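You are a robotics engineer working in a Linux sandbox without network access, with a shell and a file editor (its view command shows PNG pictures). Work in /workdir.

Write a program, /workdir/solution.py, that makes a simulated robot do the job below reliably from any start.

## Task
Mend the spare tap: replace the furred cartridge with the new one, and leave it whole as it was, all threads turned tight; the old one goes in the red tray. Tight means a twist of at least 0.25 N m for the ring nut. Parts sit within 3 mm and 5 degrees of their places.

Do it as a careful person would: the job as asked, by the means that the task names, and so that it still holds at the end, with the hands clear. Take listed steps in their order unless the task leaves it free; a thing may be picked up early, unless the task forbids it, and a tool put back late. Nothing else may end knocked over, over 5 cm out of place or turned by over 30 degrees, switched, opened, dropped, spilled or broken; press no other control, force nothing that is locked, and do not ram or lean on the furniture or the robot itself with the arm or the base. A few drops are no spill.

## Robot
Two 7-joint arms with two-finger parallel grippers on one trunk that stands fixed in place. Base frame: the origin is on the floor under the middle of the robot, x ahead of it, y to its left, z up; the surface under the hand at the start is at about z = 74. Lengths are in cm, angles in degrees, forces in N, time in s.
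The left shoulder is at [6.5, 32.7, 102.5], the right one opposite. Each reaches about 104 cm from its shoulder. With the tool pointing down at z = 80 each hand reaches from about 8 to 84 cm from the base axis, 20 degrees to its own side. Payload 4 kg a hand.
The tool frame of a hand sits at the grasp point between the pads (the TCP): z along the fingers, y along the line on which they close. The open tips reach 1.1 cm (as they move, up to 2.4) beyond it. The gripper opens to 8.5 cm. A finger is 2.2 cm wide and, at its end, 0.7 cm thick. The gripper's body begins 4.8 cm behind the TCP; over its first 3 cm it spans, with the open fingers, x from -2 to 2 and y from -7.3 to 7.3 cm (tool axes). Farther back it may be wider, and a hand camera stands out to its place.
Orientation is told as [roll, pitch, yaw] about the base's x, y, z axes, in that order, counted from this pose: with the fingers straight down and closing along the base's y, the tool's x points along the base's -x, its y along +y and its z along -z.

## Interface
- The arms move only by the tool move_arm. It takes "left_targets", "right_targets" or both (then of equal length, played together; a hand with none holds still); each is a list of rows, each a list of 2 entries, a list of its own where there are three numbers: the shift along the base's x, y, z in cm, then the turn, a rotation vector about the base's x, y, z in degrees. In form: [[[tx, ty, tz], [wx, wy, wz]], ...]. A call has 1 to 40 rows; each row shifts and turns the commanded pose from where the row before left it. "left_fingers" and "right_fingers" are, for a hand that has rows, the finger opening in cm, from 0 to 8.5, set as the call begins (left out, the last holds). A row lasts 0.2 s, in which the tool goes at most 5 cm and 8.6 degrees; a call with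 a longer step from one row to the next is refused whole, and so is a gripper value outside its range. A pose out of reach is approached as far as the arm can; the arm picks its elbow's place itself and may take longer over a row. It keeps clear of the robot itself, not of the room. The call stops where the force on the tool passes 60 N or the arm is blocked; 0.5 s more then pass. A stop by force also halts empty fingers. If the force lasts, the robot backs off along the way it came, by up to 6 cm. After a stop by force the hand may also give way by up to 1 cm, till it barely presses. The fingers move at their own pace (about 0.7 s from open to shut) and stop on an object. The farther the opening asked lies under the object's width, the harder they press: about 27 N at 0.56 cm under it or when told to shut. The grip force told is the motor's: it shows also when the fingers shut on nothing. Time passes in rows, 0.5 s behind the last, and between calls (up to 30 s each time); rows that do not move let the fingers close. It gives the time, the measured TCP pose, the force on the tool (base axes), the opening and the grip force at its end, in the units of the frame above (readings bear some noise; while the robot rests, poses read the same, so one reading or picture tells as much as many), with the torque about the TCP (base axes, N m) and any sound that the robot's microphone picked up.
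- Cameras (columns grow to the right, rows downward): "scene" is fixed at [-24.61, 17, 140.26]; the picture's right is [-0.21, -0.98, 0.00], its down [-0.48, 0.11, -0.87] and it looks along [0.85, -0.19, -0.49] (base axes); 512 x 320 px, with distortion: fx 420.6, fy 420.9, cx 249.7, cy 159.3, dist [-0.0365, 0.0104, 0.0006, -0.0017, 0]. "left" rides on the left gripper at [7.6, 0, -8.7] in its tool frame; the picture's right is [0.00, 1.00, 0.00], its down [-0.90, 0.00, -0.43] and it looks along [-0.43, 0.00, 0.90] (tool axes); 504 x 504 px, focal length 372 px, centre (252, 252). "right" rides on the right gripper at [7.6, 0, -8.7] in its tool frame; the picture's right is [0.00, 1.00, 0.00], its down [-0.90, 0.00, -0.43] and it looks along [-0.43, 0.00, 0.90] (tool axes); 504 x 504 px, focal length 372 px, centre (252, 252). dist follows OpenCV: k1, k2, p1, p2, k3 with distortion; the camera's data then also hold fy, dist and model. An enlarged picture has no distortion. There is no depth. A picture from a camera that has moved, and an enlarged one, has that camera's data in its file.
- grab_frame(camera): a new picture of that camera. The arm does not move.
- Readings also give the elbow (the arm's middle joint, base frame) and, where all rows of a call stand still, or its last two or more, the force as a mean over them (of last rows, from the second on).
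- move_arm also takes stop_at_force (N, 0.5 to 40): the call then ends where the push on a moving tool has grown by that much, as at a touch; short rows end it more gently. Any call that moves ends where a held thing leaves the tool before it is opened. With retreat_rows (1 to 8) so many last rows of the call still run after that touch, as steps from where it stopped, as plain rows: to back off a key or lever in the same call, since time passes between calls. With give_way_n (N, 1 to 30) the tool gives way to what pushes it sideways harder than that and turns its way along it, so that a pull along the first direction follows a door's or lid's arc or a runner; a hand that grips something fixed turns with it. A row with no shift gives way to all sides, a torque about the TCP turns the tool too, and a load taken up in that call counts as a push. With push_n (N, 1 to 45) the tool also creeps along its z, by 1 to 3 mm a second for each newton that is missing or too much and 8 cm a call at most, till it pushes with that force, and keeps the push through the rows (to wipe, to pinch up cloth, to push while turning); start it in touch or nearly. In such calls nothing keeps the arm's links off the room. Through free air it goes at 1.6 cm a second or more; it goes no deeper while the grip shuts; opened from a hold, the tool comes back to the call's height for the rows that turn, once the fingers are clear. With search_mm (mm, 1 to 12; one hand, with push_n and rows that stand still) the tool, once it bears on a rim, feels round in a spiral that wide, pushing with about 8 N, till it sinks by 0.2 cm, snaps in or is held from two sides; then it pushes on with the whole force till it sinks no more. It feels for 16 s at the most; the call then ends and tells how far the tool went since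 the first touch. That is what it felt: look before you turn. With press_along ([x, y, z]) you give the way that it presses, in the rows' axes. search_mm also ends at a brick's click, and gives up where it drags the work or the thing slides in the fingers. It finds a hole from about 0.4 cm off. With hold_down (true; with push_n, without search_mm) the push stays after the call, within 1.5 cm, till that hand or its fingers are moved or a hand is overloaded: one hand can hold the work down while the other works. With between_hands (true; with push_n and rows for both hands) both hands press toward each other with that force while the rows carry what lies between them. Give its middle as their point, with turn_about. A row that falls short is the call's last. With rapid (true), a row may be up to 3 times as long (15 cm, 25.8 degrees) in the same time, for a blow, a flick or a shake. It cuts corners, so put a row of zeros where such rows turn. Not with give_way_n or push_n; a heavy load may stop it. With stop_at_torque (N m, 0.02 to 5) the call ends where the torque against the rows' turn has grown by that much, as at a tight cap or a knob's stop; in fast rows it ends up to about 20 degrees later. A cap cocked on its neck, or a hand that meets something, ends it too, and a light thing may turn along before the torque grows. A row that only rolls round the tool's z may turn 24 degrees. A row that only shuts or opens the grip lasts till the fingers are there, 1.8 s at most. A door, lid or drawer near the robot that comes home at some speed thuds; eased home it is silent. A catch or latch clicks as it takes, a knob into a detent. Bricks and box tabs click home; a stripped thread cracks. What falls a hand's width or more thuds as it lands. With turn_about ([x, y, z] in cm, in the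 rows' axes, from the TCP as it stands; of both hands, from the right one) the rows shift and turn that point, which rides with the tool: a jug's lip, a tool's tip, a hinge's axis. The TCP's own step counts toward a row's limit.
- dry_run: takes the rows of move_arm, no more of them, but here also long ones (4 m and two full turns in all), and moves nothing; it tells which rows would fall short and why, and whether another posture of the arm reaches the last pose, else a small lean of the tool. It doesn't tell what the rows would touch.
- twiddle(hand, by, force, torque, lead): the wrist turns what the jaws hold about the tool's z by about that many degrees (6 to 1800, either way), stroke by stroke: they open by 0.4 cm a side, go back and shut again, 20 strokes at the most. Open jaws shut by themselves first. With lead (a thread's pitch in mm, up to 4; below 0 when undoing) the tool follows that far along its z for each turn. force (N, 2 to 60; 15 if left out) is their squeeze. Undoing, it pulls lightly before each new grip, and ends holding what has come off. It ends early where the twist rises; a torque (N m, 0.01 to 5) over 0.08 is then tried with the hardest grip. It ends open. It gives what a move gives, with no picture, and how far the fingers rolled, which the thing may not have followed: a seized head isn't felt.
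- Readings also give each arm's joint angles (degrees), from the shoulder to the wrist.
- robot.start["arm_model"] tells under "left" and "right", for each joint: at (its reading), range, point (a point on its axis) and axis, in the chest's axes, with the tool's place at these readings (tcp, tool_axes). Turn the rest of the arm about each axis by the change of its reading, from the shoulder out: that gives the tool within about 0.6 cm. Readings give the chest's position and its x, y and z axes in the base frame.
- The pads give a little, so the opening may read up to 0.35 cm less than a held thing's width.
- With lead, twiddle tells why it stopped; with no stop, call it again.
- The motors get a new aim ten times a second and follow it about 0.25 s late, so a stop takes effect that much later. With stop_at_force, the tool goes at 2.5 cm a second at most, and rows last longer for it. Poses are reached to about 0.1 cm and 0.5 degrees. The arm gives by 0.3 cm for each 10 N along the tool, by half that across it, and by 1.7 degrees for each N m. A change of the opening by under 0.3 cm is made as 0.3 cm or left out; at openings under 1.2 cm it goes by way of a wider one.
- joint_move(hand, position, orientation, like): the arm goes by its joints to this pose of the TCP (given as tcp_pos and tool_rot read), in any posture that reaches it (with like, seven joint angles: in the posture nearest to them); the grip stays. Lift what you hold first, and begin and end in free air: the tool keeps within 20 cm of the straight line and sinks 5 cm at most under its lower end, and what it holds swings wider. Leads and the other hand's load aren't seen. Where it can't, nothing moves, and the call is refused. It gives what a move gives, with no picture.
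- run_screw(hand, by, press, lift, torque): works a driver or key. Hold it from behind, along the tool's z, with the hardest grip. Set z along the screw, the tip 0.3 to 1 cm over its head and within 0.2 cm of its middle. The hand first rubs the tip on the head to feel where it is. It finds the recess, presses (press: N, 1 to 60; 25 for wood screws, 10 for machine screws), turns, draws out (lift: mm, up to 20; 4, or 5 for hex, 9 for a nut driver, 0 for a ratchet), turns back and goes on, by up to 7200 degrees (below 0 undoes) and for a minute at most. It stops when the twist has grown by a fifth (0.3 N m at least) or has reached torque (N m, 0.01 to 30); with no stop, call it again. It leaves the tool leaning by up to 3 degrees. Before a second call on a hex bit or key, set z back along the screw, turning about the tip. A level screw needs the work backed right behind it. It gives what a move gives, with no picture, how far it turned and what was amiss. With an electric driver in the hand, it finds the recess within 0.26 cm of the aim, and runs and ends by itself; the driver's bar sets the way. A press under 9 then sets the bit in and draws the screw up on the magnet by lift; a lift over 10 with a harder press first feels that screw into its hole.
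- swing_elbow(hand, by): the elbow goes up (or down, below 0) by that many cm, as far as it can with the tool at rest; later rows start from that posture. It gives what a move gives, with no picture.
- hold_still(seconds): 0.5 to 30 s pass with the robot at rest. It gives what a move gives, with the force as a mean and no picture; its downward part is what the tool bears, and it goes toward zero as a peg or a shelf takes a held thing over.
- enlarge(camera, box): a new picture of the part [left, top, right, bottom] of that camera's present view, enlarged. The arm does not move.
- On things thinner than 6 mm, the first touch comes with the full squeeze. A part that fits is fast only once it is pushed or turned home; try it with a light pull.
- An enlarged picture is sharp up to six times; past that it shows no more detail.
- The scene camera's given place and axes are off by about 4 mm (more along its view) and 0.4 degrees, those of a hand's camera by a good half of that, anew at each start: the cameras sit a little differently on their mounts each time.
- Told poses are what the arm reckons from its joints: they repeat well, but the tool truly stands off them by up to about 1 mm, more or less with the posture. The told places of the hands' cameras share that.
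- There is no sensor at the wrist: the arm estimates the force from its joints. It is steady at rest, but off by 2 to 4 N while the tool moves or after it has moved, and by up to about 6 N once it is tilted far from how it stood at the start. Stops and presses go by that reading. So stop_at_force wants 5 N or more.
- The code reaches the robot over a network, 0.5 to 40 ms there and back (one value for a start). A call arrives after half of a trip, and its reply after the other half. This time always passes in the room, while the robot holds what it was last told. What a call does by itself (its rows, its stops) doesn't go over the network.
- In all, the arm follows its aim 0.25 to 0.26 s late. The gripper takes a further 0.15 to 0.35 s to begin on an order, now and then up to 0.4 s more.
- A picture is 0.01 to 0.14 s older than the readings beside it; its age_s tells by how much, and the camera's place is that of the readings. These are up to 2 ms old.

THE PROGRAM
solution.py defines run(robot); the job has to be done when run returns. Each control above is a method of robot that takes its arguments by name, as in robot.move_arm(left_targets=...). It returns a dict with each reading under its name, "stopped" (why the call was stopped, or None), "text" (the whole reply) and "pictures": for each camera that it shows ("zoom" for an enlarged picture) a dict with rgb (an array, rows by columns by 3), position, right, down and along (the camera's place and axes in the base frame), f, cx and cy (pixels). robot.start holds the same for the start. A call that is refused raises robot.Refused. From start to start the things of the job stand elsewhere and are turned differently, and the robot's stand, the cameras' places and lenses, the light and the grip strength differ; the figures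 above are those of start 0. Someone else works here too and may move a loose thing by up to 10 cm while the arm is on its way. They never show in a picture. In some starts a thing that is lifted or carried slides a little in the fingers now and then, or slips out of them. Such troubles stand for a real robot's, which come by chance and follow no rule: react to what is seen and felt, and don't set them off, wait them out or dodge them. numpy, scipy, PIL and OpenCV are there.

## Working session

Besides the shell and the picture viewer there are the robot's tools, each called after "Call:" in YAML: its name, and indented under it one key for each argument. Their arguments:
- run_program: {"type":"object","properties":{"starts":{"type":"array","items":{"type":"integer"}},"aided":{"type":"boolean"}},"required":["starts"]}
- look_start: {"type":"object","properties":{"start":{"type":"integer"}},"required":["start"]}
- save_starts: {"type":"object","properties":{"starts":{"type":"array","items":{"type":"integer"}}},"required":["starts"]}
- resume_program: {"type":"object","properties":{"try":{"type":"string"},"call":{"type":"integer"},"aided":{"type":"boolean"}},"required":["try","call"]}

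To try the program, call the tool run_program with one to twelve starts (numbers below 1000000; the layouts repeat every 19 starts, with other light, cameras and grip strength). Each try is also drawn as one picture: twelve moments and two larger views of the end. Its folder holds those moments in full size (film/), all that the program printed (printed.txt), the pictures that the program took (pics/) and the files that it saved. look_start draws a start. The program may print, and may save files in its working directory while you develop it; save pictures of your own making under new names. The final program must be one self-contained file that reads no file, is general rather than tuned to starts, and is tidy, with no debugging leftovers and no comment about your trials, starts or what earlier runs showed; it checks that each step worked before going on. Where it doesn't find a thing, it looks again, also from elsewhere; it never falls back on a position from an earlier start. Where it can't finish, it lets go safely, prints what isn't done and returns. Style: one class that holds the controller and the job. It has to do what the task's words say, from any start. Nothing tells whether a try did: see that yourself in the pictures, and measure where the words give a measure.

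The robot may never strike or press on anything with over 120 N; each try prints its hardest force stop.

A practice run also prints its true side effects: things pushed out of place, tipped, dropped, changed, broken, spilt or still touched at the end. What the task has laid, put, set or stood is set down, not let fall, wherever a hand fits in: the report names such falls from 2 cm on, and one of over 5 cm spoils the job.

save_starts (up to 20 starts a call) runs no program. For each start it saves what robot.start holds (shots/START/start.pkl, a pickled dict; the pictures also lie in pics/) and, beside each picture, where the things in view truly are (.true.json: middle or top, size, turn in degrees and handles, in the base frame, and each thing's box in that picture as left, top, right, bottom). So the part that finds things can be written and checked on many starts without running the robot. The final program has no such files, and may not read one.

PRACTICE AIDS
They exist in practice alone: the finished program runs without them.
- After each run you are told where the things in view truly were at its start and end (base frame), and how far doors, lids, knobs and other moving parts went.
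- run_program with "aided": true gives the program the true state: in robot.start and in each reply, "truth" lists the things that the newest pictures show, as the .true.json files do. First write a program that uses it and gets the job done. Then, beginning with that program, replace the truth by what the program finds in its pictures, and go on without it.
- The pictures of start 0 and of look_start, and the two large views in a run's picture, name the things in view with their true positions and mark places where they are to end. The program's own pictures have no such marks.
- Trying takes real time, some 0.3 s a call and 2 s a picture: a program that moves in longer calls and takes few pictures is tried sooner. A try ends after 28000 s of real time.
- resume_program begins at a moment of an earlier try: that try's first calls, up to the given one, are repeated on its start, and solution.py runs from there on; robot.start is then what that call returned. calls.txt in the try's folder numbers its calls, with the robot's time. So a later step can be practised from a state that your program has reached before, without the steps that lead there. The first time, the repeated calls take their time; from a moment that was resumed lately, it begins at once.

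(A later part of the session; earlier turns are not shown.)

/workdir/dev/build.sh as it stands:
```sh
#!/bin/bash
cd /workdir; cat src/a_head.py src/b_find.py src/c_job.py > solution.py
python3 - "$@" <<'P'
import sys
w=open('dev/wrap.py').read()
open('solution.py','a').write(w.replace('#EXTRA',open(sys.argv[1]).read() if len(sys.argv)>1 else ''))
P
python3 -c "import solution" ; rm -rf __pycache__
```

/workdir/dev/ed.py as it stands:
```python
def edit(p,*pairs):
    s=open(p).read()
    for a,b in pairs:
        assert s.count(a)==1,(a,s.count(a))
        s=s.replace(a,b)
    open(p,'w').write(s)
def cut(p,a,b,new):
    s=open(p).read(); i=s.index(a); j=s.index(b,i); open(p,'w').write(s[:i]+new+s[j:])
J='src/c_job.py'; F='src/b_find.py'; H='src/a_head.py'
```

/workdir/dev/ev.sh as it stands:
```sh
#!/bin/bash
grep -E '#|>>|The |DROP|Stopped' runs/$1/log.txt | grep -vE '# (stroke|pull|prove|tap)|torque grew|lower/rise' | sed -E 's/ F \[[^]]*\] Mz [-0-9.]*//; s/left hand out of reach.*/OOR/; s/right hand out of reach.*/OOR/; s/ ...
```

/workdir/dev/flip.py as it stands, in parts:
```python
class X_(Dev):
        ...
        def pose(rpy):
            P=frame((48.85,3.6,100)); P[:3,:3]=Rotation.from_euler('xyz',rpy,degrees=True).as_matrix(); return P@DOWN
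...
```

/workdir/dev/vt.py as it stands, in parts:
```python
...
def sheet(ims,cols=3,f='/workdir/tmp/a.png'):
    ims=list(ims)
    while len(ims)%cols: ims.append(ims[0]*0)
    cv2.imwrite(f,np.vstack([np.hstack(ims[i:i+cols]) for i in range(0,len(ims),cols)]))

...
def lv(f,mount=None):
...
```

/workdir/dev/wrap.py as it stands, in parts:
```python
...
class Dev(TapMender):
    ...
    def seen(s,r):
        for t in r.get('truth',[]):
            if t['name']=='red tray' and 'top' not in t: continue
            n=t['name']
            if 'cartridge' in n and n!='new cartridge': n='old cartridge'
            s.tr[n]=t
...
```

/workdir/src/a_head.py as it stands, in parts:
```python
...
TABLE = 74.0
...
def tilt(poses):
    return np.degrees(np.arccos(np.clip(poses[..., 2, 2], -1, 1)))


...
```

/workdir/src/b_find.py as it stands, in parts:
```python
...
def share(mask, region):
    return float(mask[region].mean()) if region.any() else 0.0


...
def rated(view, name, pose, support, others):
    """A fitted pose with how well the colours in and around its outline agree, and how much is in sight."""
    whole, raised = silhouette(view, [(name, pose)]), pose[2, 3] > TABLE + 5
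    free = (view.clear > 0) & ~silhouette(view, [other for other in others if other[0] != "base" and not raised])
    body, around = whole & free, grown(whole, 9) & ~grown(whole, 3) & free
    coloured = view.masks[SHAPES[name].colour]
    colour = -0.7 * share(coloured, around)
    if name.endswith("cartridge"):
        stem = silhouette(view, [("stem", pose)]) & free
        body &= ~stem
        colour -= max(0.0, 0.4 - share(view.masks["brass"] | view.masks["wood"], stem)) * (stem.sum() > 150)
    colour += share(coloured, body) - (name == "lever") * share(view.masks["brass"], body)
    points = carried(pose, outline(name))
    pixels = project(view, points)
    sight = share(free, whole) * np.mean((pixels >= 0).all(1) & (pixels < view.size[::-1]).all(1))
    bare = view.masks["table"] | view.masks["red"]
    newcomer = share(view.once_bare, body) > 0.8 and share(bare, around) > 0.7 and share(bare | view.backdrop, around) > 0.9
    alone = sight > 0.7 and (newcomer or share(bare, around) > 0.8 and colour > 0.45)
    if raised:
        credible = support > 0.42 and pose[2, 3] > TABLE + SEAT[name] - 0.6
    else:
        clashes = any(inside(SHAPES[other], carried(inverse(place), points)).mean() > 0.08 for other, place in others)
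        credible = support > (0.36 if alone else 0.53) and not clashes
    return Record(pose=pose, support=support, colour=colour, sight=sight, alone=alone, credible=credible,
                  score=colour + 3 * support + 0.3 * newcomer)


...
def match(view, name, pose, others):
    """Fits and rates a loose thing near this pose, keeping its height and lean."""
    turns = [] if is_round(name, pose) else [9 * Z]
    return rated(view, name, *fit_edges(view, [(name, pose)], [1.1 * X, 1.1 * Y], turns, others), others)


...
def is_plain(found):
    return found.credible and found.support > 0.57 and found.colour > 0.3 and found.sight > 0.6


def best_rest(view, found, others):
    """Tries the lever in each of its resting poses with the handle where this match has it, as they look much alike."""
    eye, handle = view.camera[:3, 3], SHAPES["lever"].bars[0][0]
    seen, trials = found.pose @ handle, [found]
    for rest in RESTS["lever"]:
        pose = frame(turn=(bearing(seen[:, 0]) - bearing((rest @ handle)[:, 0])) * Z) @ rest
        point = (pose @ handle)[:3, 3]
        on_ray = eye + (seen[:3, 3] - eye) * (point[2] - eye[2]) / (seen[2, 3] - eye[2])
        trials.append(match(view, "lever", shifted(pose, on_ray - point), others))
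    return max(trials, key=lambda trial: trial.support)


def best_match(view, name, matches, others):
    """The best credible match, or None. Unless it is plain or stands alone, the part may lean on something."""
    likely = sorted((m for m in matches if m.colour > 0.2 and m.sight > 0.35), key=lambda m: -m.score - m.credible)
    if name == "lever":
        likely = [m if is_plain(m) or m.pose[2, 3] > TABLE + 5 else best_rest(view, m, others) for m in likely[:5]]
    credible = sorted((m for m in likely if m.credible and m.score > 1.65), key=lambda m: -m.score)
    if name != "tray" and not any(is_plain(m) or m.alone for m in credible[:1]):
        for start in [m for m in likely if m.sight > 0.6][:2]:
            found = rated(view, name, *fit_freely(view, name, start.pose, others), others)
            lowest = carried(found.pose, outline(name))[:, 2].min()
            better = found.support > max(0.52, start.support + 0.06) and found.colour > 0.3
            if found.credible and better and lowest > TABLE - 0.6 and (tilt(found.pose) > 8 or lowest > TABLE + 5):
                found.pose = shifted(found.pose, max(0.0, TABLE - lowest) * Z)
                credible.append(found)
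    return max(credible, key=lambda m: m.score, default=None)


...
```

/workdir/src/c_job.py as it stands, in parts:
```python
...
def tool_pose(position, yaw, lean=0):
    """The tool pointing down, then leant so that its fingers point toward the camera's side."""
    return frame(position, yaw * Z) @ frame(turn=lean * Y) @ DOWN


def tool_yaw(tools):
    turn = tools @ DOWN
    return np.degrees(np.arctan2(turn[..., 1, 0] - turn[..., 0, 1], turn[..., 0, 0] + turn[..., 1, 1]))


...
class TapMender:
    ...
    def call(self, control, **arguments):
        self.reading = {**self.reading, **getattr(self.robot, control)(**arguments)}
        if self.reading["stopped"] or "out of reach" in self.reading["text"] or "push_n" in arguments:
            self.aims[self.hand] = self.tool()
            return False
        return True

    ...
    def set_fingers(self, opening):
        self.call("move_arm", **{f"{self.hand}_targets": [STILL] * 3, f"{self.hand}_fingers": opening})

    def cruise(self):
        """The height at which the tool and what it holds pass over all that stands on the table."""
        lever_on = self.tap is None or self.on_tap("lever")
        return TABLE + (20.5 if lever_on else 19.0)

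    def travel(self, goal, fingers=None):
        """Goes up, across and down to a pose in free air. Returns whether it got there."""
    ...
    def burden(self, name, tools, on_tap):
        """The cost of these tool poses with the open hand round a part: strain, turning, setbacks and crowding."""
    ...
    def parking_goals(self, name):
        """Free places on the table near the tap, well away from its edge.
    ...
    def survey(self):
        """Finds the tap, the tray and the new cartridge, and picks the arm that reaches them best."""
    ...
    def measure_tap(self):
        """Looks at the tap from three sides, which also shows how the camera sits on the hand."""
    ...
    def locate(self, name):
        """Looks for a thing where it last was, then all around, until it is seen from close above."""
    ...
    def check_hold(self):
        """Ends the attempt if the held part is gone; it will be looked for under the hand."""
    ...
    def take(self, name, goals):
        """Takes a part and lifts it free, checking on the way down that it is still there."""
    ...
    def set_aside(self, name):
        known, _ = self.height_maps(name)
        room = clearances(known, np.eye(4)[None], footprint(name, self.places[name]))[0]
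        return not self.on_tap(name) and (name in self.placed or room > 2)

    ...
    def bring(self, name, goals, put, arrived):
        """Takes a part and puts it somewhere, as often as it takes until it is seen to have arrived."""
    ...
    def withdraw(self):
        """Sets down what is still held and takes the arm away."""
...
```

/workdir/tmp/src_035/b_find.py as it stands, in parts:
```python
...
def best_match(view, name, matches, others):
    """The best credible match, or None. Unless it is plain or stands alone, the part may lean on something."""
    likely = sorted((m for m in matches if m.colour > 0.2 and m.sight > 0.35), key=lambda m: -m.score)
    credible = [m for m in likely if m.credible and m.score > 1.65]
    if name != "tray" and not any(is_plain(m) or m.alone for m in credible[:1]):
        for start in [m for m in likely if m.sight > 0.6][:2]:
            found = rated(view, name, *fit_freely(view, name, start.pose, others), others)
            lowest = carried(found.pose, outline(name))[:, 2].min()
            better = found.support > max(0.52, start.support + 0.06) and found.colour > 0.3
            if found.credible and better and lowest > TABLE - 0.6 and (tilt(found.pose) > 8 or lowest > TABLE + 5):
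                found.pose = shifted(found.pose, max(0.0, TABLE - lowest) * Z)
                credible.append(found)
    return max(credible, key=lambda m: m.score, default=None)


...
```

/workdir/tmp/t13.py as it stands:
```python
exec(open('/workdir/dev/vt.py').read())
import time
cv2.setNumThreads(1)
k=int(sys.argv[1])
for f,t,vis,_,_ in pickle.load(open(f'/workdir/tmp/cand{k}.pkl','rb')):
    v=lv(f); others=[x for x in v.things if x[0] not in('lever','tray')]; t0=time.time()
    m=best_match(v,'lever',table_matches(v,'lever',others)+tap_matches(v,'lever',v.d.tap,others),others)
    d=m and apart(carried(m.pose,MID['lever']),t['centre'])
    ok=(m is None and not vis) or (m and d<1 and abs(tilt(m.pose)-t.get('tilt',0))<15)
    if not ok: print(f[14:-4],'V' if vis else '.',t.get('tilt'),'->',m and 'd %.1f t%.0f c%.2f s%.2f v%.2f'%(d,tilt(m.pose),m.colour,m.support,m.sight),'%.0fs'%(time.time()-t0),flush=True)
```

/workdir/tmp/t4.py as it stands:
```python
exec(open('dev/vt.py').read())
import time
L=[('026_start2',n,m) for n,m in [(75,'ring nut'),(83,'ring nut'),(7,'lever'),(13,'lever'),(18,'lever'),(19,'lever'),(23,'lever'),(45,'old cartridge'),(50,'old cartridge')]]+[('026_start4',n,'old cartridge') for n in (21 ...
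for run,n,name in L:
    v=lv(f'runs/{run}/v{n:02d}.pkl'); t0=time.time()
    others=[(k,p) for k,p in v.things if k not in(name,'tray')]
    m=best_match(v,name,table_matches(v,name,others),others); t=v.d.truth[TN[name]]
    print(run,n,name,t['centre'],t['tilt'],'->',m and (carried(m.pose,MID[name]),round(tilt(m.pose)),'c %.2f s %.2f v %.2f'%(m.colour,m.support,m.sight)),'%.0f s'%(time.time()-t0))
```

```bash
cd /workdir && cat > tmp/e.py <<'E'
exec(open('dev/ed.py').read())
edit(F,('share(view.once_bare, body) > 0.8 and share(bare, around) > 0.7','share(view.once_bare, body) > 0.7 and share(bare, around) > 0.6'),
('''    return max(trials, key=lambda trial: trial.support)
''','''    return max(trials, key=lambda trial: trial.support * trial.alone)
'''),
('''    likely = sorted((m for m in matches if m.colour > 0.2 and m.sight > 0.35), key=lambda m: -m.score - m.credible)
    if name == "lever":
        likely = [m if is_plain(m) or m.pose[2, 3] > TABLE + 5 else best_rest(view, m, others) for m in likely[:5]]
    credible = sorted((m for m in likely if m.credible and m.score > 1.65), key=lambda m: -m.score)
''','''    likely = sorted((m for m in matches if m.colour > 0.2 and m.sight > 0.35), key=lambda m: -m.score)
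    if name == "lever":
        alone = [m for m in likely if m.alone]
        likely = [m for m in likely if not m.alone] + [m if is_plain(m) else best_rest(view, m, others) for m in alone[:3]]
        likely.sort(key=lambda m: -m.score)
    credible = [m for m in likely if m.credible and m.score > 1.65]
'''))
E
python3 tmp/e.py
(OMP_NUM_THREADS=1 python3 tmp/t13.py 0 > tmp/o1.txt 2>&1 & OMP_NUM_THREADS=1 python3 tmp/t13.py 1 > tmp/o2.txt 2>&1; wait); cat tmp/o1.txt tmp/o2.txt; python3 tmp/t4.py | tail -8
```

```text
027_start9/v47 V 180 -> None 13s
027_start9/v49 V 180 -> d 3.3 t173 c0.79 s0.63 v0.98 8s
036_start59/v09 . 0 -> d 21.8 t90 c0.65 s0.36 v0.77 11s
027_start9/v48 V 180 -> None 21s
036_start62/v08 V 90 -> d 0.3 t0 c0.39 s0.38 v1.00 3s
026_start4 31 old cartridge [52.3, 20.7, 77.4] 0 -> None 1 s
026_start4 32 old cartridge [52.3, 20.7, 77.4] 0 -> None 1 s
025_start4 7 lever [25.5, 4.2, 75.1] 176 -> (array([25.45,  4.16, 75.37]), 173, 'c 0.62 s 0.58 v 1.00') 10 s
025_start4 9 lever [25.5, 4.2, 75.1] 176 -> (array([25.48,  4.13, 75.37]), 173, 'c 0.65 s 0.63 v 1.00') 8 s
025_start4 11 lever [25.5, 4.2, 75.1] 176 -> None 14 s
025_start4 19 lever [25.5, 4.2, 75.1] 176 -> (array([52.73, 26.82, 75.61]), 90, 'c 0.29 s 0.53 v 1.00') 18 s
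025_start4 22 lever [25.5, 4.2, 75.1] 176 -> None 16 s
025_start4 25 lever [25.5, 4.2, 75.1] 176 -> None 10 s
```

```bash
cd /workdir && cat > dev/drop2.py <<'E'
class X_(Dev):
    """practice only: lets the lever fall a few times, to exercise the recovery"""
    def mend(s):
        r=np.random.default_rng(int(np.asarray(s.robot.start['pictures']['scene']['rgb']).sum())%2**31)
        s.survey(); s.measure_tap(); name='lever'; k=0
        try:
            for _ in range(6):
                if k==3: break
                s.attempt=0; s.setbacks=[]
                try:
                    s.locate(name); s.take(name,s.parking_goals(name))
                    g=s.parking_goals(name); G=g.poses[r.integers(0,200)]
                    p=s.tap[:3,3]+(G[:3,3]-s.tap[:3,3])*r.uniform(0.7,1.0)
                    s.travel(tool_pose((*p[:2],s.cruise()),tool_yaw(s.aim)))
                    for _ in range(400):
                        T=tool_pose((*p[:2],TABLE+r.uniform(7,14)),r.uniform(0,360),r.uniform(35,55)*r.choice([-1,1]))
                        if s.burden(name,T[None],False)[0]<8: break
                    s.travel(T); s.set_fingers(8.5); s.call('hold_still',seconds=1.5)
                    s.check_hold()
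                except InterruptedError as e: print('(staging)',e)
                t0=s.reading['t']; seen=[]; k+=1
                def arrived(n):
                    seen.append(round(float(tilt(s.places[n])))); return s.set_aside(n) and tilt(s.places[n])<10
                s.bring(name,s.parking_goals,s.park,arrived)
                print('DROP',seen,'%.0fs'%(s.reading['t']-t0))
        except (RuntimeError,InterruptedError) as e: print('Stopped',e)
        s.withdraw()
Job=X_
E
bash dev/build.sh dev/drop2.py
```

```text
(no output)
```

Call:
run_program:
  starts: [40,45,47,55,56,59,60,62]
  aided: true

```text
start 40: the program ran to its end; ended at 439 s after 64 calls; force stops 0; side effects: mt lever on the floor; picture: runs/037_start40/film.png
truly, at the start (base frame, cm): new cartridge middle [57.7, 5.3, 77.4], turned 125.0 degrees; ring nut middle [51.0, 0.1, 83.3], turned -45.0 degrees; tap lever middle [48.5, -2.4, 87.4], turned -45.0 degrees; red tray top [69.4, 4.3, 74.4], turned -45.0 degrees; red tray middle [69.4, 4.3, 75.1], turned -45.0 degrees; mixer tap leaflet middle [80.7, 17.6, 87.3], turned -50.0 degrees
truly, at the end (base frame, cm): new cartridge middle [57.7, 5.3, 77.4], turned 125.0 degrees; ring nut middle [51.0, 0.1, 83.3], turned -45.0 degrees; furred cartridge middle [51.0, 0.1, 83.8], turned -45.0 degrees; red tray top [69.4, 4.3, 74.4], turned -45.0 degrees; striped tea towel middle [55.7, 64.2, 100.8], its own corners [[68.3, 53.0, 88.7], [45.9, 75.1, 87.4], [44.0, 75.1, 89.9], [65.5, 52.9, 88.7]], 6% lying open
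truly, parts that move: brown carton left wall turns from 90 (shut) to 0 (open) degrees: 2 at the start, 2 to 2 on the way, 2 at the end; brown carton left bottom flap turns from 90 (shut) to 0 (open) degrees: 0 at the start, 0 to 0 on the way, 0 at the end; brown carton left top flap turns from 90 (shut) to 0 (open) degrees: 0 at the start, 0 to 0 on the way, 0 at the end; brown carton front bottom flap turns from 90 (shut) to 0 (open) degrees: 0 at the start, 0 to 0 on the way, 0 at the end; brown carton front top flap turns from 90 (shut) to 0 (open) degrees: 0 at the start, 0 to 0 on the way, 0 at the end
 Stopped the lever was not found left looks 22 cpu 318 grip 26.9 Ez 117.2 Ey 5.39 33.8  inserts 0 twists

start 45: the program ran to its end; ended at 481 s after 253 calls; force stops 0; side effects: none; picture: runs/037_start45/film.png
truly, at the start (base frame, cm): new cartridge middle [44.5, 3.3, 77.4], turned 16.0 degrees; ring nut middle [43.9, -7.0, 83.3], turned -45.0 degrees; tap lever middle [41.4, -9.5, 87.4], turned -45.0 degrees; red tray top [33.0, -7.0, 74.4], turned -165.0 degrees; red tray middle [33.0, -7.0, 75.1], turned -165.0 degrees; blue caramel jar middle [58.8, -26.8, 76.2], turned -45.0 degrees; red jam jar middle [65.8, -19.7, 76.2], turned -45.0 degrees; mixer tap leaflet middle [74.9, 11.8, 87.3], turned -43.0 degrees
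truly, at the end (base frame, cm): new cartridge middle [44.5, 3.3, 77.4], turned 16.0 degrees; ring nut middle [43.9, -7.0, 83.3], turned -45.0 degrees; tap lever middle [62.5, -10.9, 76.0], turned 62.0 degrees; furred cartridge middle [43.9, -7.0, 83.8], turned -45.0 degrees; red tray top [33.0, -7.0, 74.4], turned -165.0 degrees; striped tea towel middle [48.7, 57.1, 100.8], its own corners [[61.2, 45.9, 88.7], [38.8, 68.1, 87.4], [36.9, 68.0, 89.9], [58.5, 45.8, 88.7]], 6% lying open
truly, parts that move: brown carton left wall turns from 90 (shut) to 0 (open) degrees: 2 at the start, 2 to 2 on the way, 2 at the end; brown carton left bottom flap turns from 90 (shut) to 0 (open) degrees: 0 at the start, 0 to 0 on the way, 0 at the end; brown carton left top flap turns from 90 (shut) to 0 (open) degrees: 0 at the start, 0 to 0 on the way, 0 at the end; brown carton front bottom flap turns from 90 (shut) to 0 (open) degrees: 0 at the start, 0 to 0 on the way, 0 at the end; brown carton front top flap turns from 90 (shut) to 0 (open) degrees: 0 at the start, 0 to 0 on the way, 0 at the end; brown carton back wall turns from 90 (shut) to 0 (open) degrees: 178 at the start, 178 to 178 on the way, 178 at the end; brown carton back top flap turns from 90 (shut) to 0 (open) degrees: 0 at the start, 0 to 0 on the way, 0 at the end
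 DROP [0] 11s DROP [0] 3s The lever: slip. The lever: it is no longer where it was seen. DROP [173, 173, 173, 173, 90, 56, 0] 346s right looks 43 cpu 128 grip 35.6 Ez 112.49 Ey -39.21 1.99  inserts 0 twists

start 47: the program ran to its end; ended at 403 s after 70 calls; force stops 0; side effects: mt lever on the floor; picture: runs/037_start47/film.png
truly, at the start (base frame, cm): new cartridge middle [60.3, -3.7, 77.4], turned 85.0 degrees; ring nut middle [46.0, -3.9, 83.3], turned 0.0 degrees; tap lever middle [46.0, -7.4, 87.4], turned 0.0 degrees; red tray top [43.3, 4.8, 74.4], turned -176.0 degrees; mixer tap leaflet middle [53.7, 24.8, 87.3], turned -8.0 degrees; red tray middle [43.3, 4.8, 75.1], turned -176.0 degrees
truly, at the end (base frame, cm): new cartridge middle [60.3, -3.7, 77.4], turned 85.0 degrees; ring nut middle [46.0, -3.9, 83.3], turned 0.0 degrees; tap lever middle [22.5, 2.6, 5.2], turned 126.0 degrees; furred cartridge middle [46.0, -3.9, 83.8], turned 0.0 degrees; red tray top [43.3, 4.8, 74.4], turned -176.0 degrees; striped tea towel middle [4.0, 44.8, 100.8], its own corners [[20.8, 45.8, 88.7], [-10.7, 45.5, 87.4], [-12.0, 44.2, 89.9], [18.9, 43.7, 88.7]], 6% lying open; mixer tap leaflet middle [53.7, 24.8, 87.3], turned -8.0 degrees
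truly, parts that move: brown carton left wall turns from 90 (shut) to 0 (open) degrees: 2 at the start, 2 to 2 on the way, 2 at the end; brown carton left bottom flap turns from 90 (shut) to 0 (open) degrees: 0 at the start, 0 to 0 on the way, 0 at the end; brown carton left top flap turns from 90 (shut) to 0 (open) degrees: 0 at the start, 0 to 0 on the way, 0 at the end; brown carton front bottom flap turns from 90 (shut) to 0 (open) degrees: 0 at the start, 0 to 0 on the way, 0 at the end
 Stopped the lever was not found right looks 20 cpu 293 grip 32.3 Ez 130.2 Ey -34.51 -9.5  inserts 0 twists

start 55: the program ran to its end; ended at 968 s after 369 calls; force stops 0; side effects: none; picture: runs/037_start55/film.png
truly, at the start (base frame, cm): new cartridge middle [37.6, 0.3, 77.4], turned -169.0 degrees; ring nut middle [51.0, 0.1, 83.3], turned -45.0 degrees; tap lever middle [48.5, -2.4, 87.4], turned -45.0 degrees; red tray top [63.8, -6.0, 74.4], turned 128.0 degrees; blue caramel jar middle [65.8, -19.7, 76.2], turned -45.0 degrees; red tray middle [63.8, -6.0, 75.1], turned 128.0 degrees
truly, at the end (base frame, cm): new cartridge middle [37.6, 0.3, 77.4], turned -169.0 degrees; ring nut middle [51.0, 0.1, 83.3], turned -45.0 degrees; tap lever middle [18.6, 5.5, 5.9], turned 151.0 degrees; furred cartridge middle [51.0, 0.1, 83.8], turned -45.0 degrees; red tray top [66.0, -8.1, 74.4], turned 138.0 degrees; striped tea towel middle [55.7, 64.2, 100.8], its own corners [[68.3, 53.0, 88.7], [45.9, 75.1, 87.4], [44.0, 75.1, 89.9], [65.5, 52.8, 88.7]], 6% lying open
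truly, parts that move: brown carton left wall turns from 90 (shut) to 0 (open) degrees: 2 at the start, 2 to 2 on the way, 2 at the end; brown carton left bottom flap turns from 90 (shut) to 0 (open) degrees: 0 at the start, 0 to 0 on the way, 0 at the end; brown carton left top flap turns from 90 (shut) to 0 (open) degrees: 0 at the start, 0 to 0 on the way, 0 at the end; brown carton front bottom flap turns from 90 (shut) to 0 (open) degrees: 0 at the start, 0 to 0 on the way, 0 at the end; brown carton front top flap turns from 90 (shut) to 0 (open) degrees: 0 at the start, 0 to 0 on the way, 0 at the end; brown carton back wall turns from 90 (shut) to 0 (open) degrees: 178 at the start, 178 to 178 on the way, 178 at the end; brown carton back top flap turns from 90 (shut) to 0 (open) degrees: 0 at the start, 0 to 0 on the way, 0 at the end
 DROP [173, 90, 90, 56, 0] 262s The lever: it is no longer where it was seen. The lever: it is no longer where it was seen. The lever: it found no proper footing. Stopped the lever was not found right looks 61 cpu 487 grip 36.3 Ez 104.41 Ey -40.7 0.11  inserts 0 twists

start 56: the program ran to its end; ended at 348 s after 62 calls; force stops 0; side effects: mt lever on the floor; picture: runs/037_start56/film.png
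truly, at the start (base frame, cm): new cartridge middle [44.4, -10.0, 77.4], turned -149.0 degrees; ring nut middle [43.9, 0.1, 83.3], turned -45.0 degrees; tap lever middle [41.4, -2.4, 87.4], turned -45.0 degrees; red tray top [54.8, -3.3, 74.4], turned -127.0 degrees; mixer tap leaflet middle [72.1, 16.4, 87.3], turned -40.0 degrees
truly, at the end (base frame, cm): new cartridge middle [44.4, -10.0, 77.4], turned -149.0 degrees; ring nut middle [43.9, 0.1, 83.3], turned -45.0 degrees; tap lever middle [16.3, 32.6, 2.0], turned -127.0 degrees; furred cartridge middle [43.9, 0.1, 83.8], turned -45.0 degrees; red tray top [54.8, -3.3, 74.4], turned -127.0 degrees; striped tea towel middle [48.7, 64.2, 100.8], its own corners [[61.2, 53.0, 88.7], [38.8, 75.1, 87.4], [36.9, 75.1, 89.9], [58.5, 52.8, 88.7]], 6% lying open
truly, parts that move: brown carton left wall turns from 90 (shut) to 0 (open) degrees: 2 at the start, 2 to 2 on the way, 2 at the end; brown carton left bottom flap turns from 90 (shut) to 0 (open) degrees: 0 at the start, 0 to 0 on the way, 0 at the end; brown carton left top flap turns from 90 (shut) to 0 (open) degrees: 0 at the start, 0 to 0 on the way, 0 at the end; brown carton front top flap turns from 90 (shut) to 0 (open) degrees: 0 at the start, 0 to 0 on the way, 0 at the end; brown carton front bottom flap turns from 90 (shut) to 0 (open) degrees: 0 at the start, 0 to 0 on the way, 0 at the end
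 Stopped the lever was not found right looks 19 cpu 251 grip 32.7 Ez 132.31 Ey -37.91 -9.79  inserts 0 twists

start 59: the program ran to its end; ended at 404 s after 98 calls; force stops 0; side effects: mt lever on the floor; picture: runs/037_start59/film.png
truly, at the start (base frame, cm): new cartridge middle [57.7, 5.3, 77.4], turned 125.0 degrees; ring nut middle [51.0, 0.1, 83.3], turned -45.0 degrees; tap lever middle [48.5, -2.4, 87.4], turned -45.0 degrees; red tray top [69.4, 4.3, 74.4], turned -45.0 degrees; striped tea towel middle [55.7, 64.2, 100.8], its own corners [[68.3, 53.0, 88.7], [45.9, 75.1, 87.4], [44.0, 75.1, 89.9], [65.5, 52.9, 88.7]], 6% lying open; blue caramel jar middle [65.8, -19.7, 76.2], turned -45.0 degrees; mixer tap leaflet middle [80.7, 17.6, 87.3], turned -50.0 degrees; red tray middle [69.4, 4.3, 75.1], turned -45.0 degrees
truly, at the end (base frame, cm): new cartridge middle [57.7, 5.3, 77.4], turned 125.0 degrees; ring nut middle [51.0, 0.1, 83.3], turned -45.0 degrees; furred cartridge middle [51.0, 0.1, 83.8], turned -45.0 degrees; red tray top [69.4, 4.3, 74.4], turned -45.0 degrees; striped tea towel middle [55.7, 64.2, 100.8], its own corners [[68.3, 53.0, 88.7], [45.9, 75.1, 87.4], [44.0, 75.1, 89.9], [65.5, 52.9, 88.7]], 6% lying open
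truly, parts that move: brown carton left wall turns from 90 (shut) to 0 (open) degrees: 2 at the start, 2 to 2 on the way, 2 at the end; brown carton left bottom flap turns from 90 (shut) to 0 (open) degrees: 0 at the start, 0 to 0 on the way, 0 at the end; brown carton left top flap turns from 90 (shut) to 0 (open) degrees: 0 at the start, 0 to 0 on the way, 0 at the end; brown carton front bottom flap turns from 90 (shut) to 0 (open) degrees: 0 at the start, 0 to 0 on the way, 0 at the end; brown carton front top flap turns from 90 (shut) to 0 (open) degrees: 0 at the start, 0 to 0 on the way, 0 at the end
 DROP [0] 11s Stopped the lever was not found left looks 25 cpu 250 grip 27.2 Ez 116.7 Ey -0.72 32.9  inserts 0 twists

start 60: the program ran to its end; ended at 410 s after 221 calls; force stops 0; side effects: none; picture: runs/037_start60/film.png
truly, at the start (base frame, cm): new cartridge middle [46.2, 8.7, 77.4], turned -157.0 degrees; ring nut middle [51.0, 0.1, 83.3], turned -45.0 degrees; tap lever middle [48.5, -2.4, 87.4], turned -45.0 degrees; red tray top [69.4, 4.3, 74.4], turned -45.0 degrees; blue caramel jar middle [65.8, -19.7, 76.2], turned -45.0 degrees; red jam jar middle [72.9, -12.7, 76.2], turned -45.0 degrees
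truly, at the end (base frame, cm): new cartridge middle [46.2, 8.7, 77.4], turned -157.0 degrees; ring nut middle [51.0, 0.1, 83.3], turned -45.0 degrees; tap lever middle [53.6, 11.4, 76.0], turned -121.0 degrees; furred cartridge middle [51.0, 0.1, 83.8], turned -45.0 degrees; red tray top [69.9, 3.9, 74.4], turned -44.0 degrees; striped tea towel middle [55.7, 64.2, 100.8], its own corners [[68.3, 53.0, 88.7], [45.9, 75.1, 87.4], [44.0, 75.1, 89.9], [65.5, 52.8, 88.7]], 6% lying open
truly, parts that move: brown carton left wall turns from 90 (shut) to 0 (open) degrees: 2 at the start, 2 to 2 on the way, 2 at the end; brown carton left bottom flap turns from 90 (shut) to 0 (open) degrees: 0 at the start, 0 to 0 on the way, 0 at the end; brown carton left top flap turns from 90 (shut) to 0 (open) degrees: 0 at the start, 0 to 0 on the way, 0 at the end; brown carton front bottom flap turns from 90 (shut) to 0 (open) degrees: 0 at the start, 0 to 0 on the way, 0 at the end; brown carton front top flap turns from 90 (shut) to 0 (open) degrees: 0 at the start, 0 to 0 on the way, 0 at the end
 DROP [173, 90, 90, 0] 198s DROP [0] 7s DROP [0, 0] 54s left looks 37 cpu 98 grip 38.1 Ez 113.59 Ey 0.79 35.0  inserts 0 twists

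start 62: the program ran to its end; ended at 818 s after 312 calls; force stops 0; side effects: mt lever on the floor; picture: runs/037_start62/film.png
truly, at the start (base frame, cm): new cartridge middle [53.4, -8.0, 77.4], turned -31.0 degrees; ring nut middle [43.9, 0.1, 83.3], turned -45.0 degrees; tap lever middle [41.4, -2.4, 87.4], turned -45.0 degrees; red tray top [62.3, 4.3, 74.4], turned -45.0 degrees; blue caramel jar middle [58.8, -19.7, 76.2], turned -45.0 degrees; red jam jar middle [65.8, -12.7, 76.2], turned -45.0 degrees; mixer tap leaflet middle [73.8, 18.8, 87.3], turned -43.0 degrees
truly, at the end (base frame, cm): new cartridge middle [53.4, -8.0, 77.4], turned -31.0 degrees; ring nut middle [43.9, 0.1, 83.3], turned -45.0 degrees; furred cartridge middle [43.9, 0.1, 83.8], turned -45.0 degrees; red tray top [62.3, 4.3, 74.4], turned -45.0 degrees; striped tea towel middle [48.7, 64.2, 100.8], its own corners [[61.2, 53.0, 88.7], [38.8, 75.1, 87.4], [36.9, 75.1, 89.9], [58.5, 52.9, 88.7]], 6% lying open
truly, parts that move: brown carton left wall turns from 90 (shut) to 0 (open) degrees: 2 at the start, 2 to 2 on the way, 2 at the end; brown carton left bottom flap turns from 90 (shut) to 0 (open) degrees: 0 at the start, 0 to 0 on the way, 0 at the end; brown carton left top flap turns from 90 (shut) to 0 (open) degrees: 0 at the start, 0 to 0 on the way, 0 at the end; brown carton front bottom flap turns from 90 (shut) to 0 (open) degrees: 0 at the start, 0 to 0 on the way, 0 at the end; brown carton front top flap turns from 90 (shut) to 0 (open) degrees: 0 at the start, 0 to 0 on the way, 0 at the end
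 DROP [173, 173, 90, 56, 173, 90, 0] 412s Stopped the lever was not found left looks 56 cpu 406 grip 26.5 Ez 111.9 Ey -1.19 37.4  inserts 0 twists
```

```bash
cd /workdir && for s in 40 47 56 59; do echo == $s; grep -vE '^    v' runs/037_start$s/log.txt | grep -B7 -m1 -A2 'staging' | sed -E 's/ F \[[^]]*\] Mz [-0-9.]*//' | cut -c1-190; done; echo; bash dev/ev.sh 037_start55 | tail -60
```

```text
== 40
 16   34.5 take/settle_on           l [50.97, -0.03, 87.84] [0.0, -0.1, -134.8] g 6.43 J [-10, 62, -74] E [27, 14, 134] 
 17   35.3 take/settle_on           l [50.96, 0.11, 87.81] [0.0, -0.1, -135.3] g 6.43 J [-10, 62, -74] E [27, 14, 134] 
 18   36.8 close_on/set_fingers     l [50.98, 0.09, 87.84] [0.1, -0.1, -135.3] g 4.2 J [-10, 62, -74] E [27, 14, 134] 
 19   40.3 take/rise                l [50.98, 0.02, 89.26] [-0.1, 0.3, -135.3] g 4.2 J [-9, 64, -74] E [27, 14, 134] >> heard: pop
 20   41.6 travel/rise              l [51.03, 0.04, 93.07] [-0.1, 0.3, -135.3] g 4.2 J [-9, 70, -75] E [26, 15, 135] 
 21   43.4 _run_code/travel         l [60.93, 12.04, 92.94] [-0.1, 0.1, -135.3] g 3.17 J [-9, 73, -60] E [32, 20, 133] >> heard: thud | stopped in row 6 (left hand): the held thing left the 
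 22   45.4 let_go/set_fingers       l [60.91, 12.02, 92.94] [-0.1, 0.1, -135.3] g 6.43 J [-9, 73, -60] E [32, 20, 133] >> heard: thud, thud
(staging) it slipped out of the fingers
 23   46.6 visit/travel             l [60.91, 12.02, 92.94] [-0.1, 0.1, -135.3] g 8.52 J [-9, 73, -60] E [32, 20, 133] 
  # find lever None v7 [103.5, -4.1, 1.3] 173
== 47
 25   53.0 _run_code/travel         r [35.89, -9.51, 93.14] [0.0, -28.5, 138.0] g 4.2 J [-20, 66, -53] E [25, -31, 140] 
 26   53.9 _run_code/travel         r [35.91, -9.48, 93.1] [0.0, -42.3, 138.1] g 4.2 J [-27, 73, -45] E [30, -33, 137] 
 27   54.6 _run_code/travel         r [35.95, -9.51, 93.12] [0.3, -49.3, 137.9] g 4.2 J [-29, 78, -42] E [33, -35, 135] 
 28   58.7 _run_code/travel         r [35.91, -9.53, 84.46] [0.4, -49.3, 137.9] g 4.2 J [-28, 68, -36] E [38, -34, 130] 
 29   60.4 _run_code/set_fingers    r [35.88, -9.52, 84.42] [0.4, -49.2, 137.9] g 8.51 J [-28, 67, -36] E [38, -34, 130] >> heard: thud
 30   62.5 _run_module_as_main/_run_code r [35.88, -9.52, 84.42] [0.4, -49.2, 137.9] g 8.51 J [-28, 67, -36] E [38, -34, 130] 
 31   64.0 let_go/set_fingers       r [35.88, -9.52, 84.42] [0.4, -49.2, 137.9] g 6.44 J [-28, 67, -36] E [38, -34, 130] 
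(staging) it slipped out of the fingers
 32   65.1 travel/rise              r [35.89, -9.58, 93.07] [0.4, -49.1, 137.9] g 6.44 J [-29, 78, -42] E [33, -34, 135] 
 33   66.0 visit/travel             r [35.97, -9.61, 93.07] [0.2, -35.4, 138.0] g 6.44 J [-24, 70, -48] E [28, -32, 139] 
== 56
 22   48.5 _run_code/travel         r [47.16, 9.17, 93.0] [-0.1, 15.5, -81.9] g 4.21 J [-13, 58, 65] E [27, -18, 136] 
 23   49.4 _run_code/travel         r [47.24, 9.08, 92.98] [0.2, 31.3, -81.8] g 4.21 J [-29, 46, 84] E [29, -24, 136] 
 24   50.1 _run_code/travel         r [47.16, 9.12, 93.05] [0.2, 38.9, -82.0] g 4.21 J [-36, 42, 94] E [31, -27, 136] 
 25   53.2 _run_code/travel         r [47.16, 9.13, 86.47] [0.0, 38.9, -82.2] g 4.21 J [-38, 34, 100] E [35, -27, 133] 
 26   55.3 _run_code/set_fingers    r [47.21, 9.06, 86.49] [0.0, 38.9, -82.1] g 8.5 J [-38, 34, 100] E [35, -27, 133] >> heard: thud
 27   57.3 _run_module_as_main/_run_code r [47.21, 9.06, 86.49] [0.0, 38.9, -82.1] g 8.5 J [-38, 34, 100] E [35, -27, 133] 
 28   58.9 let_go/set_fingers       r [47.21, 9.06, 86.49] [0.0, 38.9, -82.1] g 6.44 J [-38, 34, 100] E [35, -27, 133] 
(staging) it slipped out of the fingers
 29   60.0 travel/rise              r [47.27, 9.04, 92.98] [0.1, 38.8, -82.1] g 6.44 J [-36, 43, 94] E [31, -27, 136] 
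 30   61.0 visit/travel             r [47.21, 9.11, 92.95] [0.0, 23.5, -81.8] g 6.44 J [-21, 52, 74] E [28, -21, 136] 
== 59
 24   50.8 _run_code/travel         l [52.78, -9.86, 93.03] [-0.1, -13.7, 57.2] g 4.19 J [22, 87, 69] E [31, 9, 127] 
 25   51.7 _run_code/travel         l [52.84, -9.8, 92.98] [0.2, -27.6, 56.9] g 4.19 J [30, 95, 66] E [28, 4, 124] 
 26   52.6 _run_code/travel         l [52.77, -9.77, 93.02] [-0.2, -40.8, 57.1] g 4.19 J [37, 102, 66] E [26, 0, 120] 
 27   56.7 _run_code/travel         l [52.8, -9.76, 84.54] [0.2, -41.2, 56.9] g 4.19 J [36, 94, 60] E [27, -1, 117] 
 28   58.6 _run_code/set_fingers    l [52.79, -9.77, 84.55] [0.1, -41.2, 56.9] g 8.51 J [36, 94, 60] E [27, -1, 117] 
 29   60.6 _run_module_as_main/_run_code l [52.79, -9.77, 84.54] [0.1, -41.2, 56.9] g 8.51 J [36, 94, 60] E [27, -1, 117] 
 30   62.3 let_go/set_fingers       l [52.79, -9.77, 84.54] [0.1, -41.2, 56.9] g 6.43 J [36, 94, 60] E [27, -1, 117] 
(staging) it slipped out of the fingers
 31   63.4 travel/rise              l [52.79, -9.81, 93.04] [0.1, -41.0, 56.9] g 6.43 J [36, 102, 66] E [26, 0, 120] 
 32   64.3 visit/travel             l [52.72, -9.83, 93.06] [-0.1, -27.5, 56.9] g 6.43 J [30, 94, 66] E [28, 4, 124] 

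 # find lever v12 at [48.4 14.9 76.1] tilt 90 err [ 0.03 -0.07 0.01] eyaw 89.5 ttilt 90 c 0.69 s 0.53 v 1.00
 # find lever v13 at [48.2 14.9 76.1] tilt 90 err [-0.09 -0.13 0.01] eyaw 90.4 ttilt 90 c 0.40 s 0.57 v 0.76
 # find lever v14 at [48.1 14.9 76.1] tilt 90 err [-0.23 0.04 0.01] eyaw 88.6 ttilt 90 c 0.30 s 0.61 v 0.71
 # grip lever v16 at [ 50.8 -11.3 78.7] tilt 90 err [-0.12 -0.29 -0.36] eyaw 117.8 ttilt 93 [0.36] in tool [0.24 0.07 2.01]
 # setdown -0.29
 # find lever v17 at [ 51.4 -10.5 76.1] tilt 90 err [0.11 0.05 0.01] eyaw 91.2 ttilt 90 c 0.51 s 0.49 v 1.00
 # find lever v18 at [ 51.4 -10.6 76.1] tilt 90 err [ 0.05 -0.09 0.01] eyaw 90.5 ttilt 90 c 0.56 s 0.50 v 0.76
 # find lever v19 at [ 51.4 -10.7 76.1] tilt 90 err [ 0.08 -0.13 0.01] eyaw 90.9 ttilt 90 c 0.63 s 0.59 v 0.74
 # grip lever v21 at [ 54.2 -18.7 78.1] tilt 33 err [-0.17 -0.36 -0.28] eyaw -5.9 ttilt 34 [0.44] in tool [ 0.39 -0. 1.89]
 # setdown 0.06
 # find lever v22 at [ 55.1 -19.1 75.7] tilt 56 err [0.01 0.04 0.06] eyaw 22.1 ttilt 56 c 0.60 s 0.49 v 1.00
 # find lever v23 at [ 55.1 -19.1 75.7] tilt 56 err [ 0.01 -0.03 0.06] eyaw 21.6 ttilt 56 c 0.43 s 0.53 v 0.92
 # find lever v24 at [ 55.1 -19.1 75.7] tilt 56 err [ 0.02 -0.02 0.06] eyaw 22.0 ttilt 56 c 0.24 s 0.59 v 0.79
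 # grip lever v26 at [ 53.8 -16.9 78.2] tilt 33 err [ 0.06 -0.02 0.11] eyaw -0.6 ttilt 33 [0.5] in tool [0.33 0.04 2.03]
 # setdown 0.09
 # find lever v27 at [ 54.7 -16.7 74. ] tilt 0 err [0.12 0.1 0.05] eyaw 0.8 c 0.81 s 0.58 v 1.00
DROP [173, 90, 90, 56, 0] 262s
 # find lever v28 at [ 54.6 -16.6 74. ] tilt 0 err [0.06 0.15 0.05] eyaw 0.8 c 0.77 s 0.58 v 1.00
 # find lever v29 at [ 54.6 -16.7 74. ] tilt 0 err [-0. 0.05 0.05] eyaw -0.0 c 0.63 s 0.62 v 1.00
 # find lever v30 at [ 54.6 -16.7 74. ] tilt 0 err [-0.02 0.01 0.05] eyaw 0.5 c 0.48 s 0.67 v 0.98
189 365.5 _run_code/set_fingers r [54.74, -10.01, 87.72] [-0.1, -45.6, 136.1] g 8.51 J [-22, 93, -51] E [43, -33, 122] >> heard: thud
 # find lever v31 at [58.5 -3.7 77. ] tilt 173 err [ 0.15 -0.08 0.07] eyaw 179.4 ttilt 173 c 0.85 s 0.67 v 1.00
 # find lever v32 at [58.5 -3.7 77. ] tilt 173 err [ 0.13 -0.11 0.07] eyaw 179.7 ttilt 173 c 0.83 s 0.71 v 1.00
 # find lever v33 at [58.4 -3.7 77. ] tilt 173 err [-0.21 0.21 0.07] eyaw -175.2 ttilt 173 c 0.17 s 0.37 v 0.94
The lever: it is no longer where it was seen.
 # find lever v34 at [58.5 -3.7 77. ] tilt 173 err [ 0.13 -0.08 0.07] eyaw 179.2 ttilt 173 c 0.85 s 0.76 v 1.00
 # find lever v35 at [58.4 -3.7 77. ] tilt 173 err [-0.37 0.34 0.07] eyaw -172.9 ttilt 173 c 0.18 s 0.39 v 0.93
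The lever: it is no longer where it was seen.
 # find lever v36 at [58.5 -3.7 77. ] tilt 173 err [ 0.11 -0.05 0.07] eyaw 179.3 ttilt 173 c 0.84 s 0.80 v 1.00
 # find lever v37 at [58.6 -3.8 77. ] tilt 173 err [ 0.17 -0.12 0.07] eyaw -179.8 ttilt 173 c 0.80 s 0.68 v 0.75
 # find lever v38 at [58.6 -3.7 77. ] tilt 173 err [ 0.15 -0.04 0.07] eyaw -179.4 ttilt 173 c 0.78 s 0.63 v 0.76
 # grip lever v40 at [ 52.9 -10.8 79.4] tilt 90 err [-0.08 -0.19 -0.04] eyaw 89.5 ttilt 90 [0.53] in tool [0.49 0.06 1.52]
 # setdown 0.11
 # find lever v41 at [ 52.9 -10.6 76.1] tilt 90 err [ 0.07 -0.1 0.01] eyaw 90.6 ttilt 90 c 0.53 s 0.50 v 1.00
 # find lever v42 at [ 52.8 -10.5 76.1] tilt 90 err [-0.04 -0.04 0.01] eyaw 90.6 ttilt 90 c 0.36 s 0.49 v 0.76
 # find lever v43 at [ 52.7 -10.5 76.1] tilt 90 err [-0.08 -0.04 0.01] eyaw 90.6 ttilt 90 c 0.32 s 0.58 v 0.74
 # grip lever v45 at [ 50.9 -17.1 77.9] tilt 33 err [-0.37 -0.63 -0.37] eyaw -9.8 ttilt 33 [0.44] in tool [ 0.35 -0. 1.9 ]
 # setdown 1.67
The lever: it found no proper footing.
 # grip lever v47 at [50.9 15. 78. ] tilt 33 err [-0.4 0.41 -0.32] eyaw -12.7 ttilt 33 [0.52] in tool [0.42 0.04 1.81]
 # setdown 0.04
314 606.2 let_go/set_fingers r [51.65, 14.64, 76.87] [6.9, -37.5, 124.2] g 6.4 J [-25, 76, -76] E [42, -16, 115] >> heard: thud
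 # find lever None v48 [18.6, 5.5, 5.9] 173
 # find lever None v49 [18.6, 5.5, 5.9] 173
 # find lever None v50 [18.6, 5.5, 5.9] 173
327 700.6 visit/travel r [50.16, 15.54, 105.92] [1.0, -0.7, -20.5] g 8.51 J [-55, 117, 113] E [31, -6, 123] >> OOR
328 701.4 visit/travel r [50.17, 15.53, 105.94] [1.0, -0.7, -20.5] g 8.51 J [-55, 117, 112] E [31, -6, 123] >> OOR
 # find lever v51 at [86.6 -6.7 77.5] tilt 68 err [ 71.18 -14.6 72.22] eyaw -70.0 ttilt 173 c 0.72 s 0.55 v 0.90
 # find lever None v52 [18.6, 5.5, 5.9] 173
343 765.0 travel/raise_elbow r [73.26, -9.11, 94.1] [-7.5, 16.3, -166.3] g 8.51 J [-21, 63, 8] E [36, -21, 130] >> OOR
 # find lever None v53 [18.6, 5.5, 5.9] 173
 # find lever None v54 [18.6, 5.5, 5.9] 173
 # find lever None v55 [18.6, 5.5, 5.9] 173
 # find lever None v56 [18.6, 5.5, 5.9] 173
 # find lever None v57 [18.6, 5.5, 5.9] 173
 # find lever None v58 [18.6, 5.5, 5.9] 173
 # find lever None v59 [18.6, 5.5, 5.9] 173
 # find lever None v60 [18.6, 5.5, 5.9] 173
 # find lever None v61 [18.6, 5.5, 5.9] 173
Stopped the lever was not found
```

```bash
cd /workdir && cat > tmp/p.py <<'E'
import glob,re
for f in sorted(glob.glob('runs/0*_start*/log.txt')):
    L=open(f).read().split('\n')
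    for i,l in enumerate(L):
        if 'slipped out' in l:
            ctx=[x for x in L[max(0,i-6):i] if re.match(r' *\d+ +\d',x)]
            if any('set_fingers' in x and 'g 8.5' in x or 'hold_still' in x or '_run_module' in x for x in ctx) or any('DROP' in x for x in L[max(0,i-4):i]): continue
            m=ctx[-2] if len(ctx)>1 else ''
            mm=re.match(r' *(\d+) +([\d.]+) (\S+) +(\w) (\[.*?\]) (\[.*?\])',m)
            nxt=[x for x in L[i:i+80] if '# find' in x][:1]
            print(f[5:-8].replace('_start',' '),l[:18].split(':')[0],mm and (mm[2],mm[3],mm[5]),re.findall(r'in row \d+',m),m.count('thud'),'|',nxt and re.sub(r'err \[.*?\]| c .*|eyaw \S+','',nxt[0][9:]))
E
python3 tmp/p.py
```

```text
021 3 The ring nut slipp ('155.1', 'travel/rise', '[50.73, 0.28, 92.38]') [] 0 | ring nut at [44.97 -3.7  74.  ] yaw 0.0 tilt 0  ttilt 33
024 19 The new cartridge ('234.3', 'travel/rise', '[57.55, 15.52, 93.08]') ['in row 5'] 1 | new cartridge v22 at [56.6 16.3 74. ] tilt 0 
030 51 The lever ('50.9', 'reach/travel', '[52.57, 3.37, 93.03]') ['in row 6'] 0 | lever v7 at [62.8  0.9 74. ] tilt 0  
030 51 The lever ('87.2', 'reach/travel', '[52.38, 3.36, 86.41]') ['in row 14'] 1 | lever v12 at [52.5 -3.6 77. ] tilt 173   ttilt 173
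030 51 The lever ('129.2', 'reach/travel', '[52.67, 6.36, 93.06]') ['in row 8'] 1 | lever v16 at [48.5 10.9 74. ] tilt 0  
032 40 The ring nut ('203.7', 'reach/travel', '[50.99, -11.91, 79.87]') ['in row 27'] 0 | ring nut v12 at [ 50.9 -11.9  74. ] tilt 0 
032 41 The ring nut ('298.1', 'travel/rise', '[39.01, 0.23, 93.05]') [] 1 | ring nut v27 at [39.1  0.1 74. ] tilt 0 
032 49 The lever ('95.1', 'travel/rise', '[43.91, -7.11, 93.05]') ['in row 2'] 0 | lever v7 at [ 43.9 -23.8  77. ] tilt 173   ttilt 173
034 49 The ring nut ('199.0', 'reach/travel', '[48.81, -21.15, 93.4]') ['in row 5'] 1 | ring nut None v11 [66.5, -24.3, 76.5] 90
035 51 The lever ('52.4', 'reach/travel', '[49.17, -0.69, 92.96]') ['in row 7'] 1 | lever v7 at [54.4  2.3 77. ] tilt 173   ttilt 173
035 51 The lever ('529.1', 'travel/rise', '[46.26, 8.02, 92.26]') ['in row 5'] 0 | lever v36 at [46.7 11.8 77. ] tilt 173   ttilt 173
035 55 The lever ('492.0', 'travel/rise', '[56.22, -13.95, 88.77]') ['in row 4'] 0 | lever None v32 [47.6, -16.2, 75.3] 173
035 55 The lever ('651.7', 'travel/rise', '[53.21, 9.6, 92.99]') ['in row 3'] 1 | lever v44 at [43.7  2.  77. ] tilt 173   ttilt 173
035 55 The lever ('883.9', 'travel/rise', '[47.76, 13.78, 89.08]') ['in row 4'] 0 | lever v63 at [47.7 11.9 76.1] tilt 90   ttilt 90
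035 58 The lever ('48.5', 'reach/travel', '[63.83, 10.32, 93.14]') ['in row 6'] 0 | lever None v7 [82.1, 8.6, 75.6] 90
035 62 The lever ('47.1', 'reach/travel', '[44.07, 0.28, 93.01]') ['in row 1'] 1 | lever v7 at [48.  -6.9 77. ] tilt 173   ttilt 168
036 40 Stopped it slipped ('43.9', 'travel/rise', '[50.88, 0.02, 93.11]') [] 0 | []
037 40 (staging) it slipp ('43.4', '_run_code/travel', '[60.93, 12.04, 92.94]') ['in row 6'] 1 | lever None v7 [103.5, -4.1, 1.3] 173
037 45 The lever ('223.4', 'reach/travel', '[54.54, -3.85, 93.03]') ['in row 1'] 0 | lever v24 at [57.   0.8 77. ] tilt 173   ttilt 173
```

```bash
cd /workdir && sed -n '/v43 take/,/v48 locate/p' runs/037_start55/log.txt | sed -E 's/ Mz [-0-9.]*//' | cut -c1-200; cat > tmp/p.py <<'E'
exec(open('/workdir/dev/vt.py').read())
ims=[]
for n in [43,44,45,46,47,48]:
    v=lv(f'/workdir/runs/037_start55/v{n:02d}.pkl'); ims.append(cv2.resize(v.rgb[...,::-1],(440,440)))
sheet(ims)
E
python3 tmp/p.py
```

```text
(no output)
```

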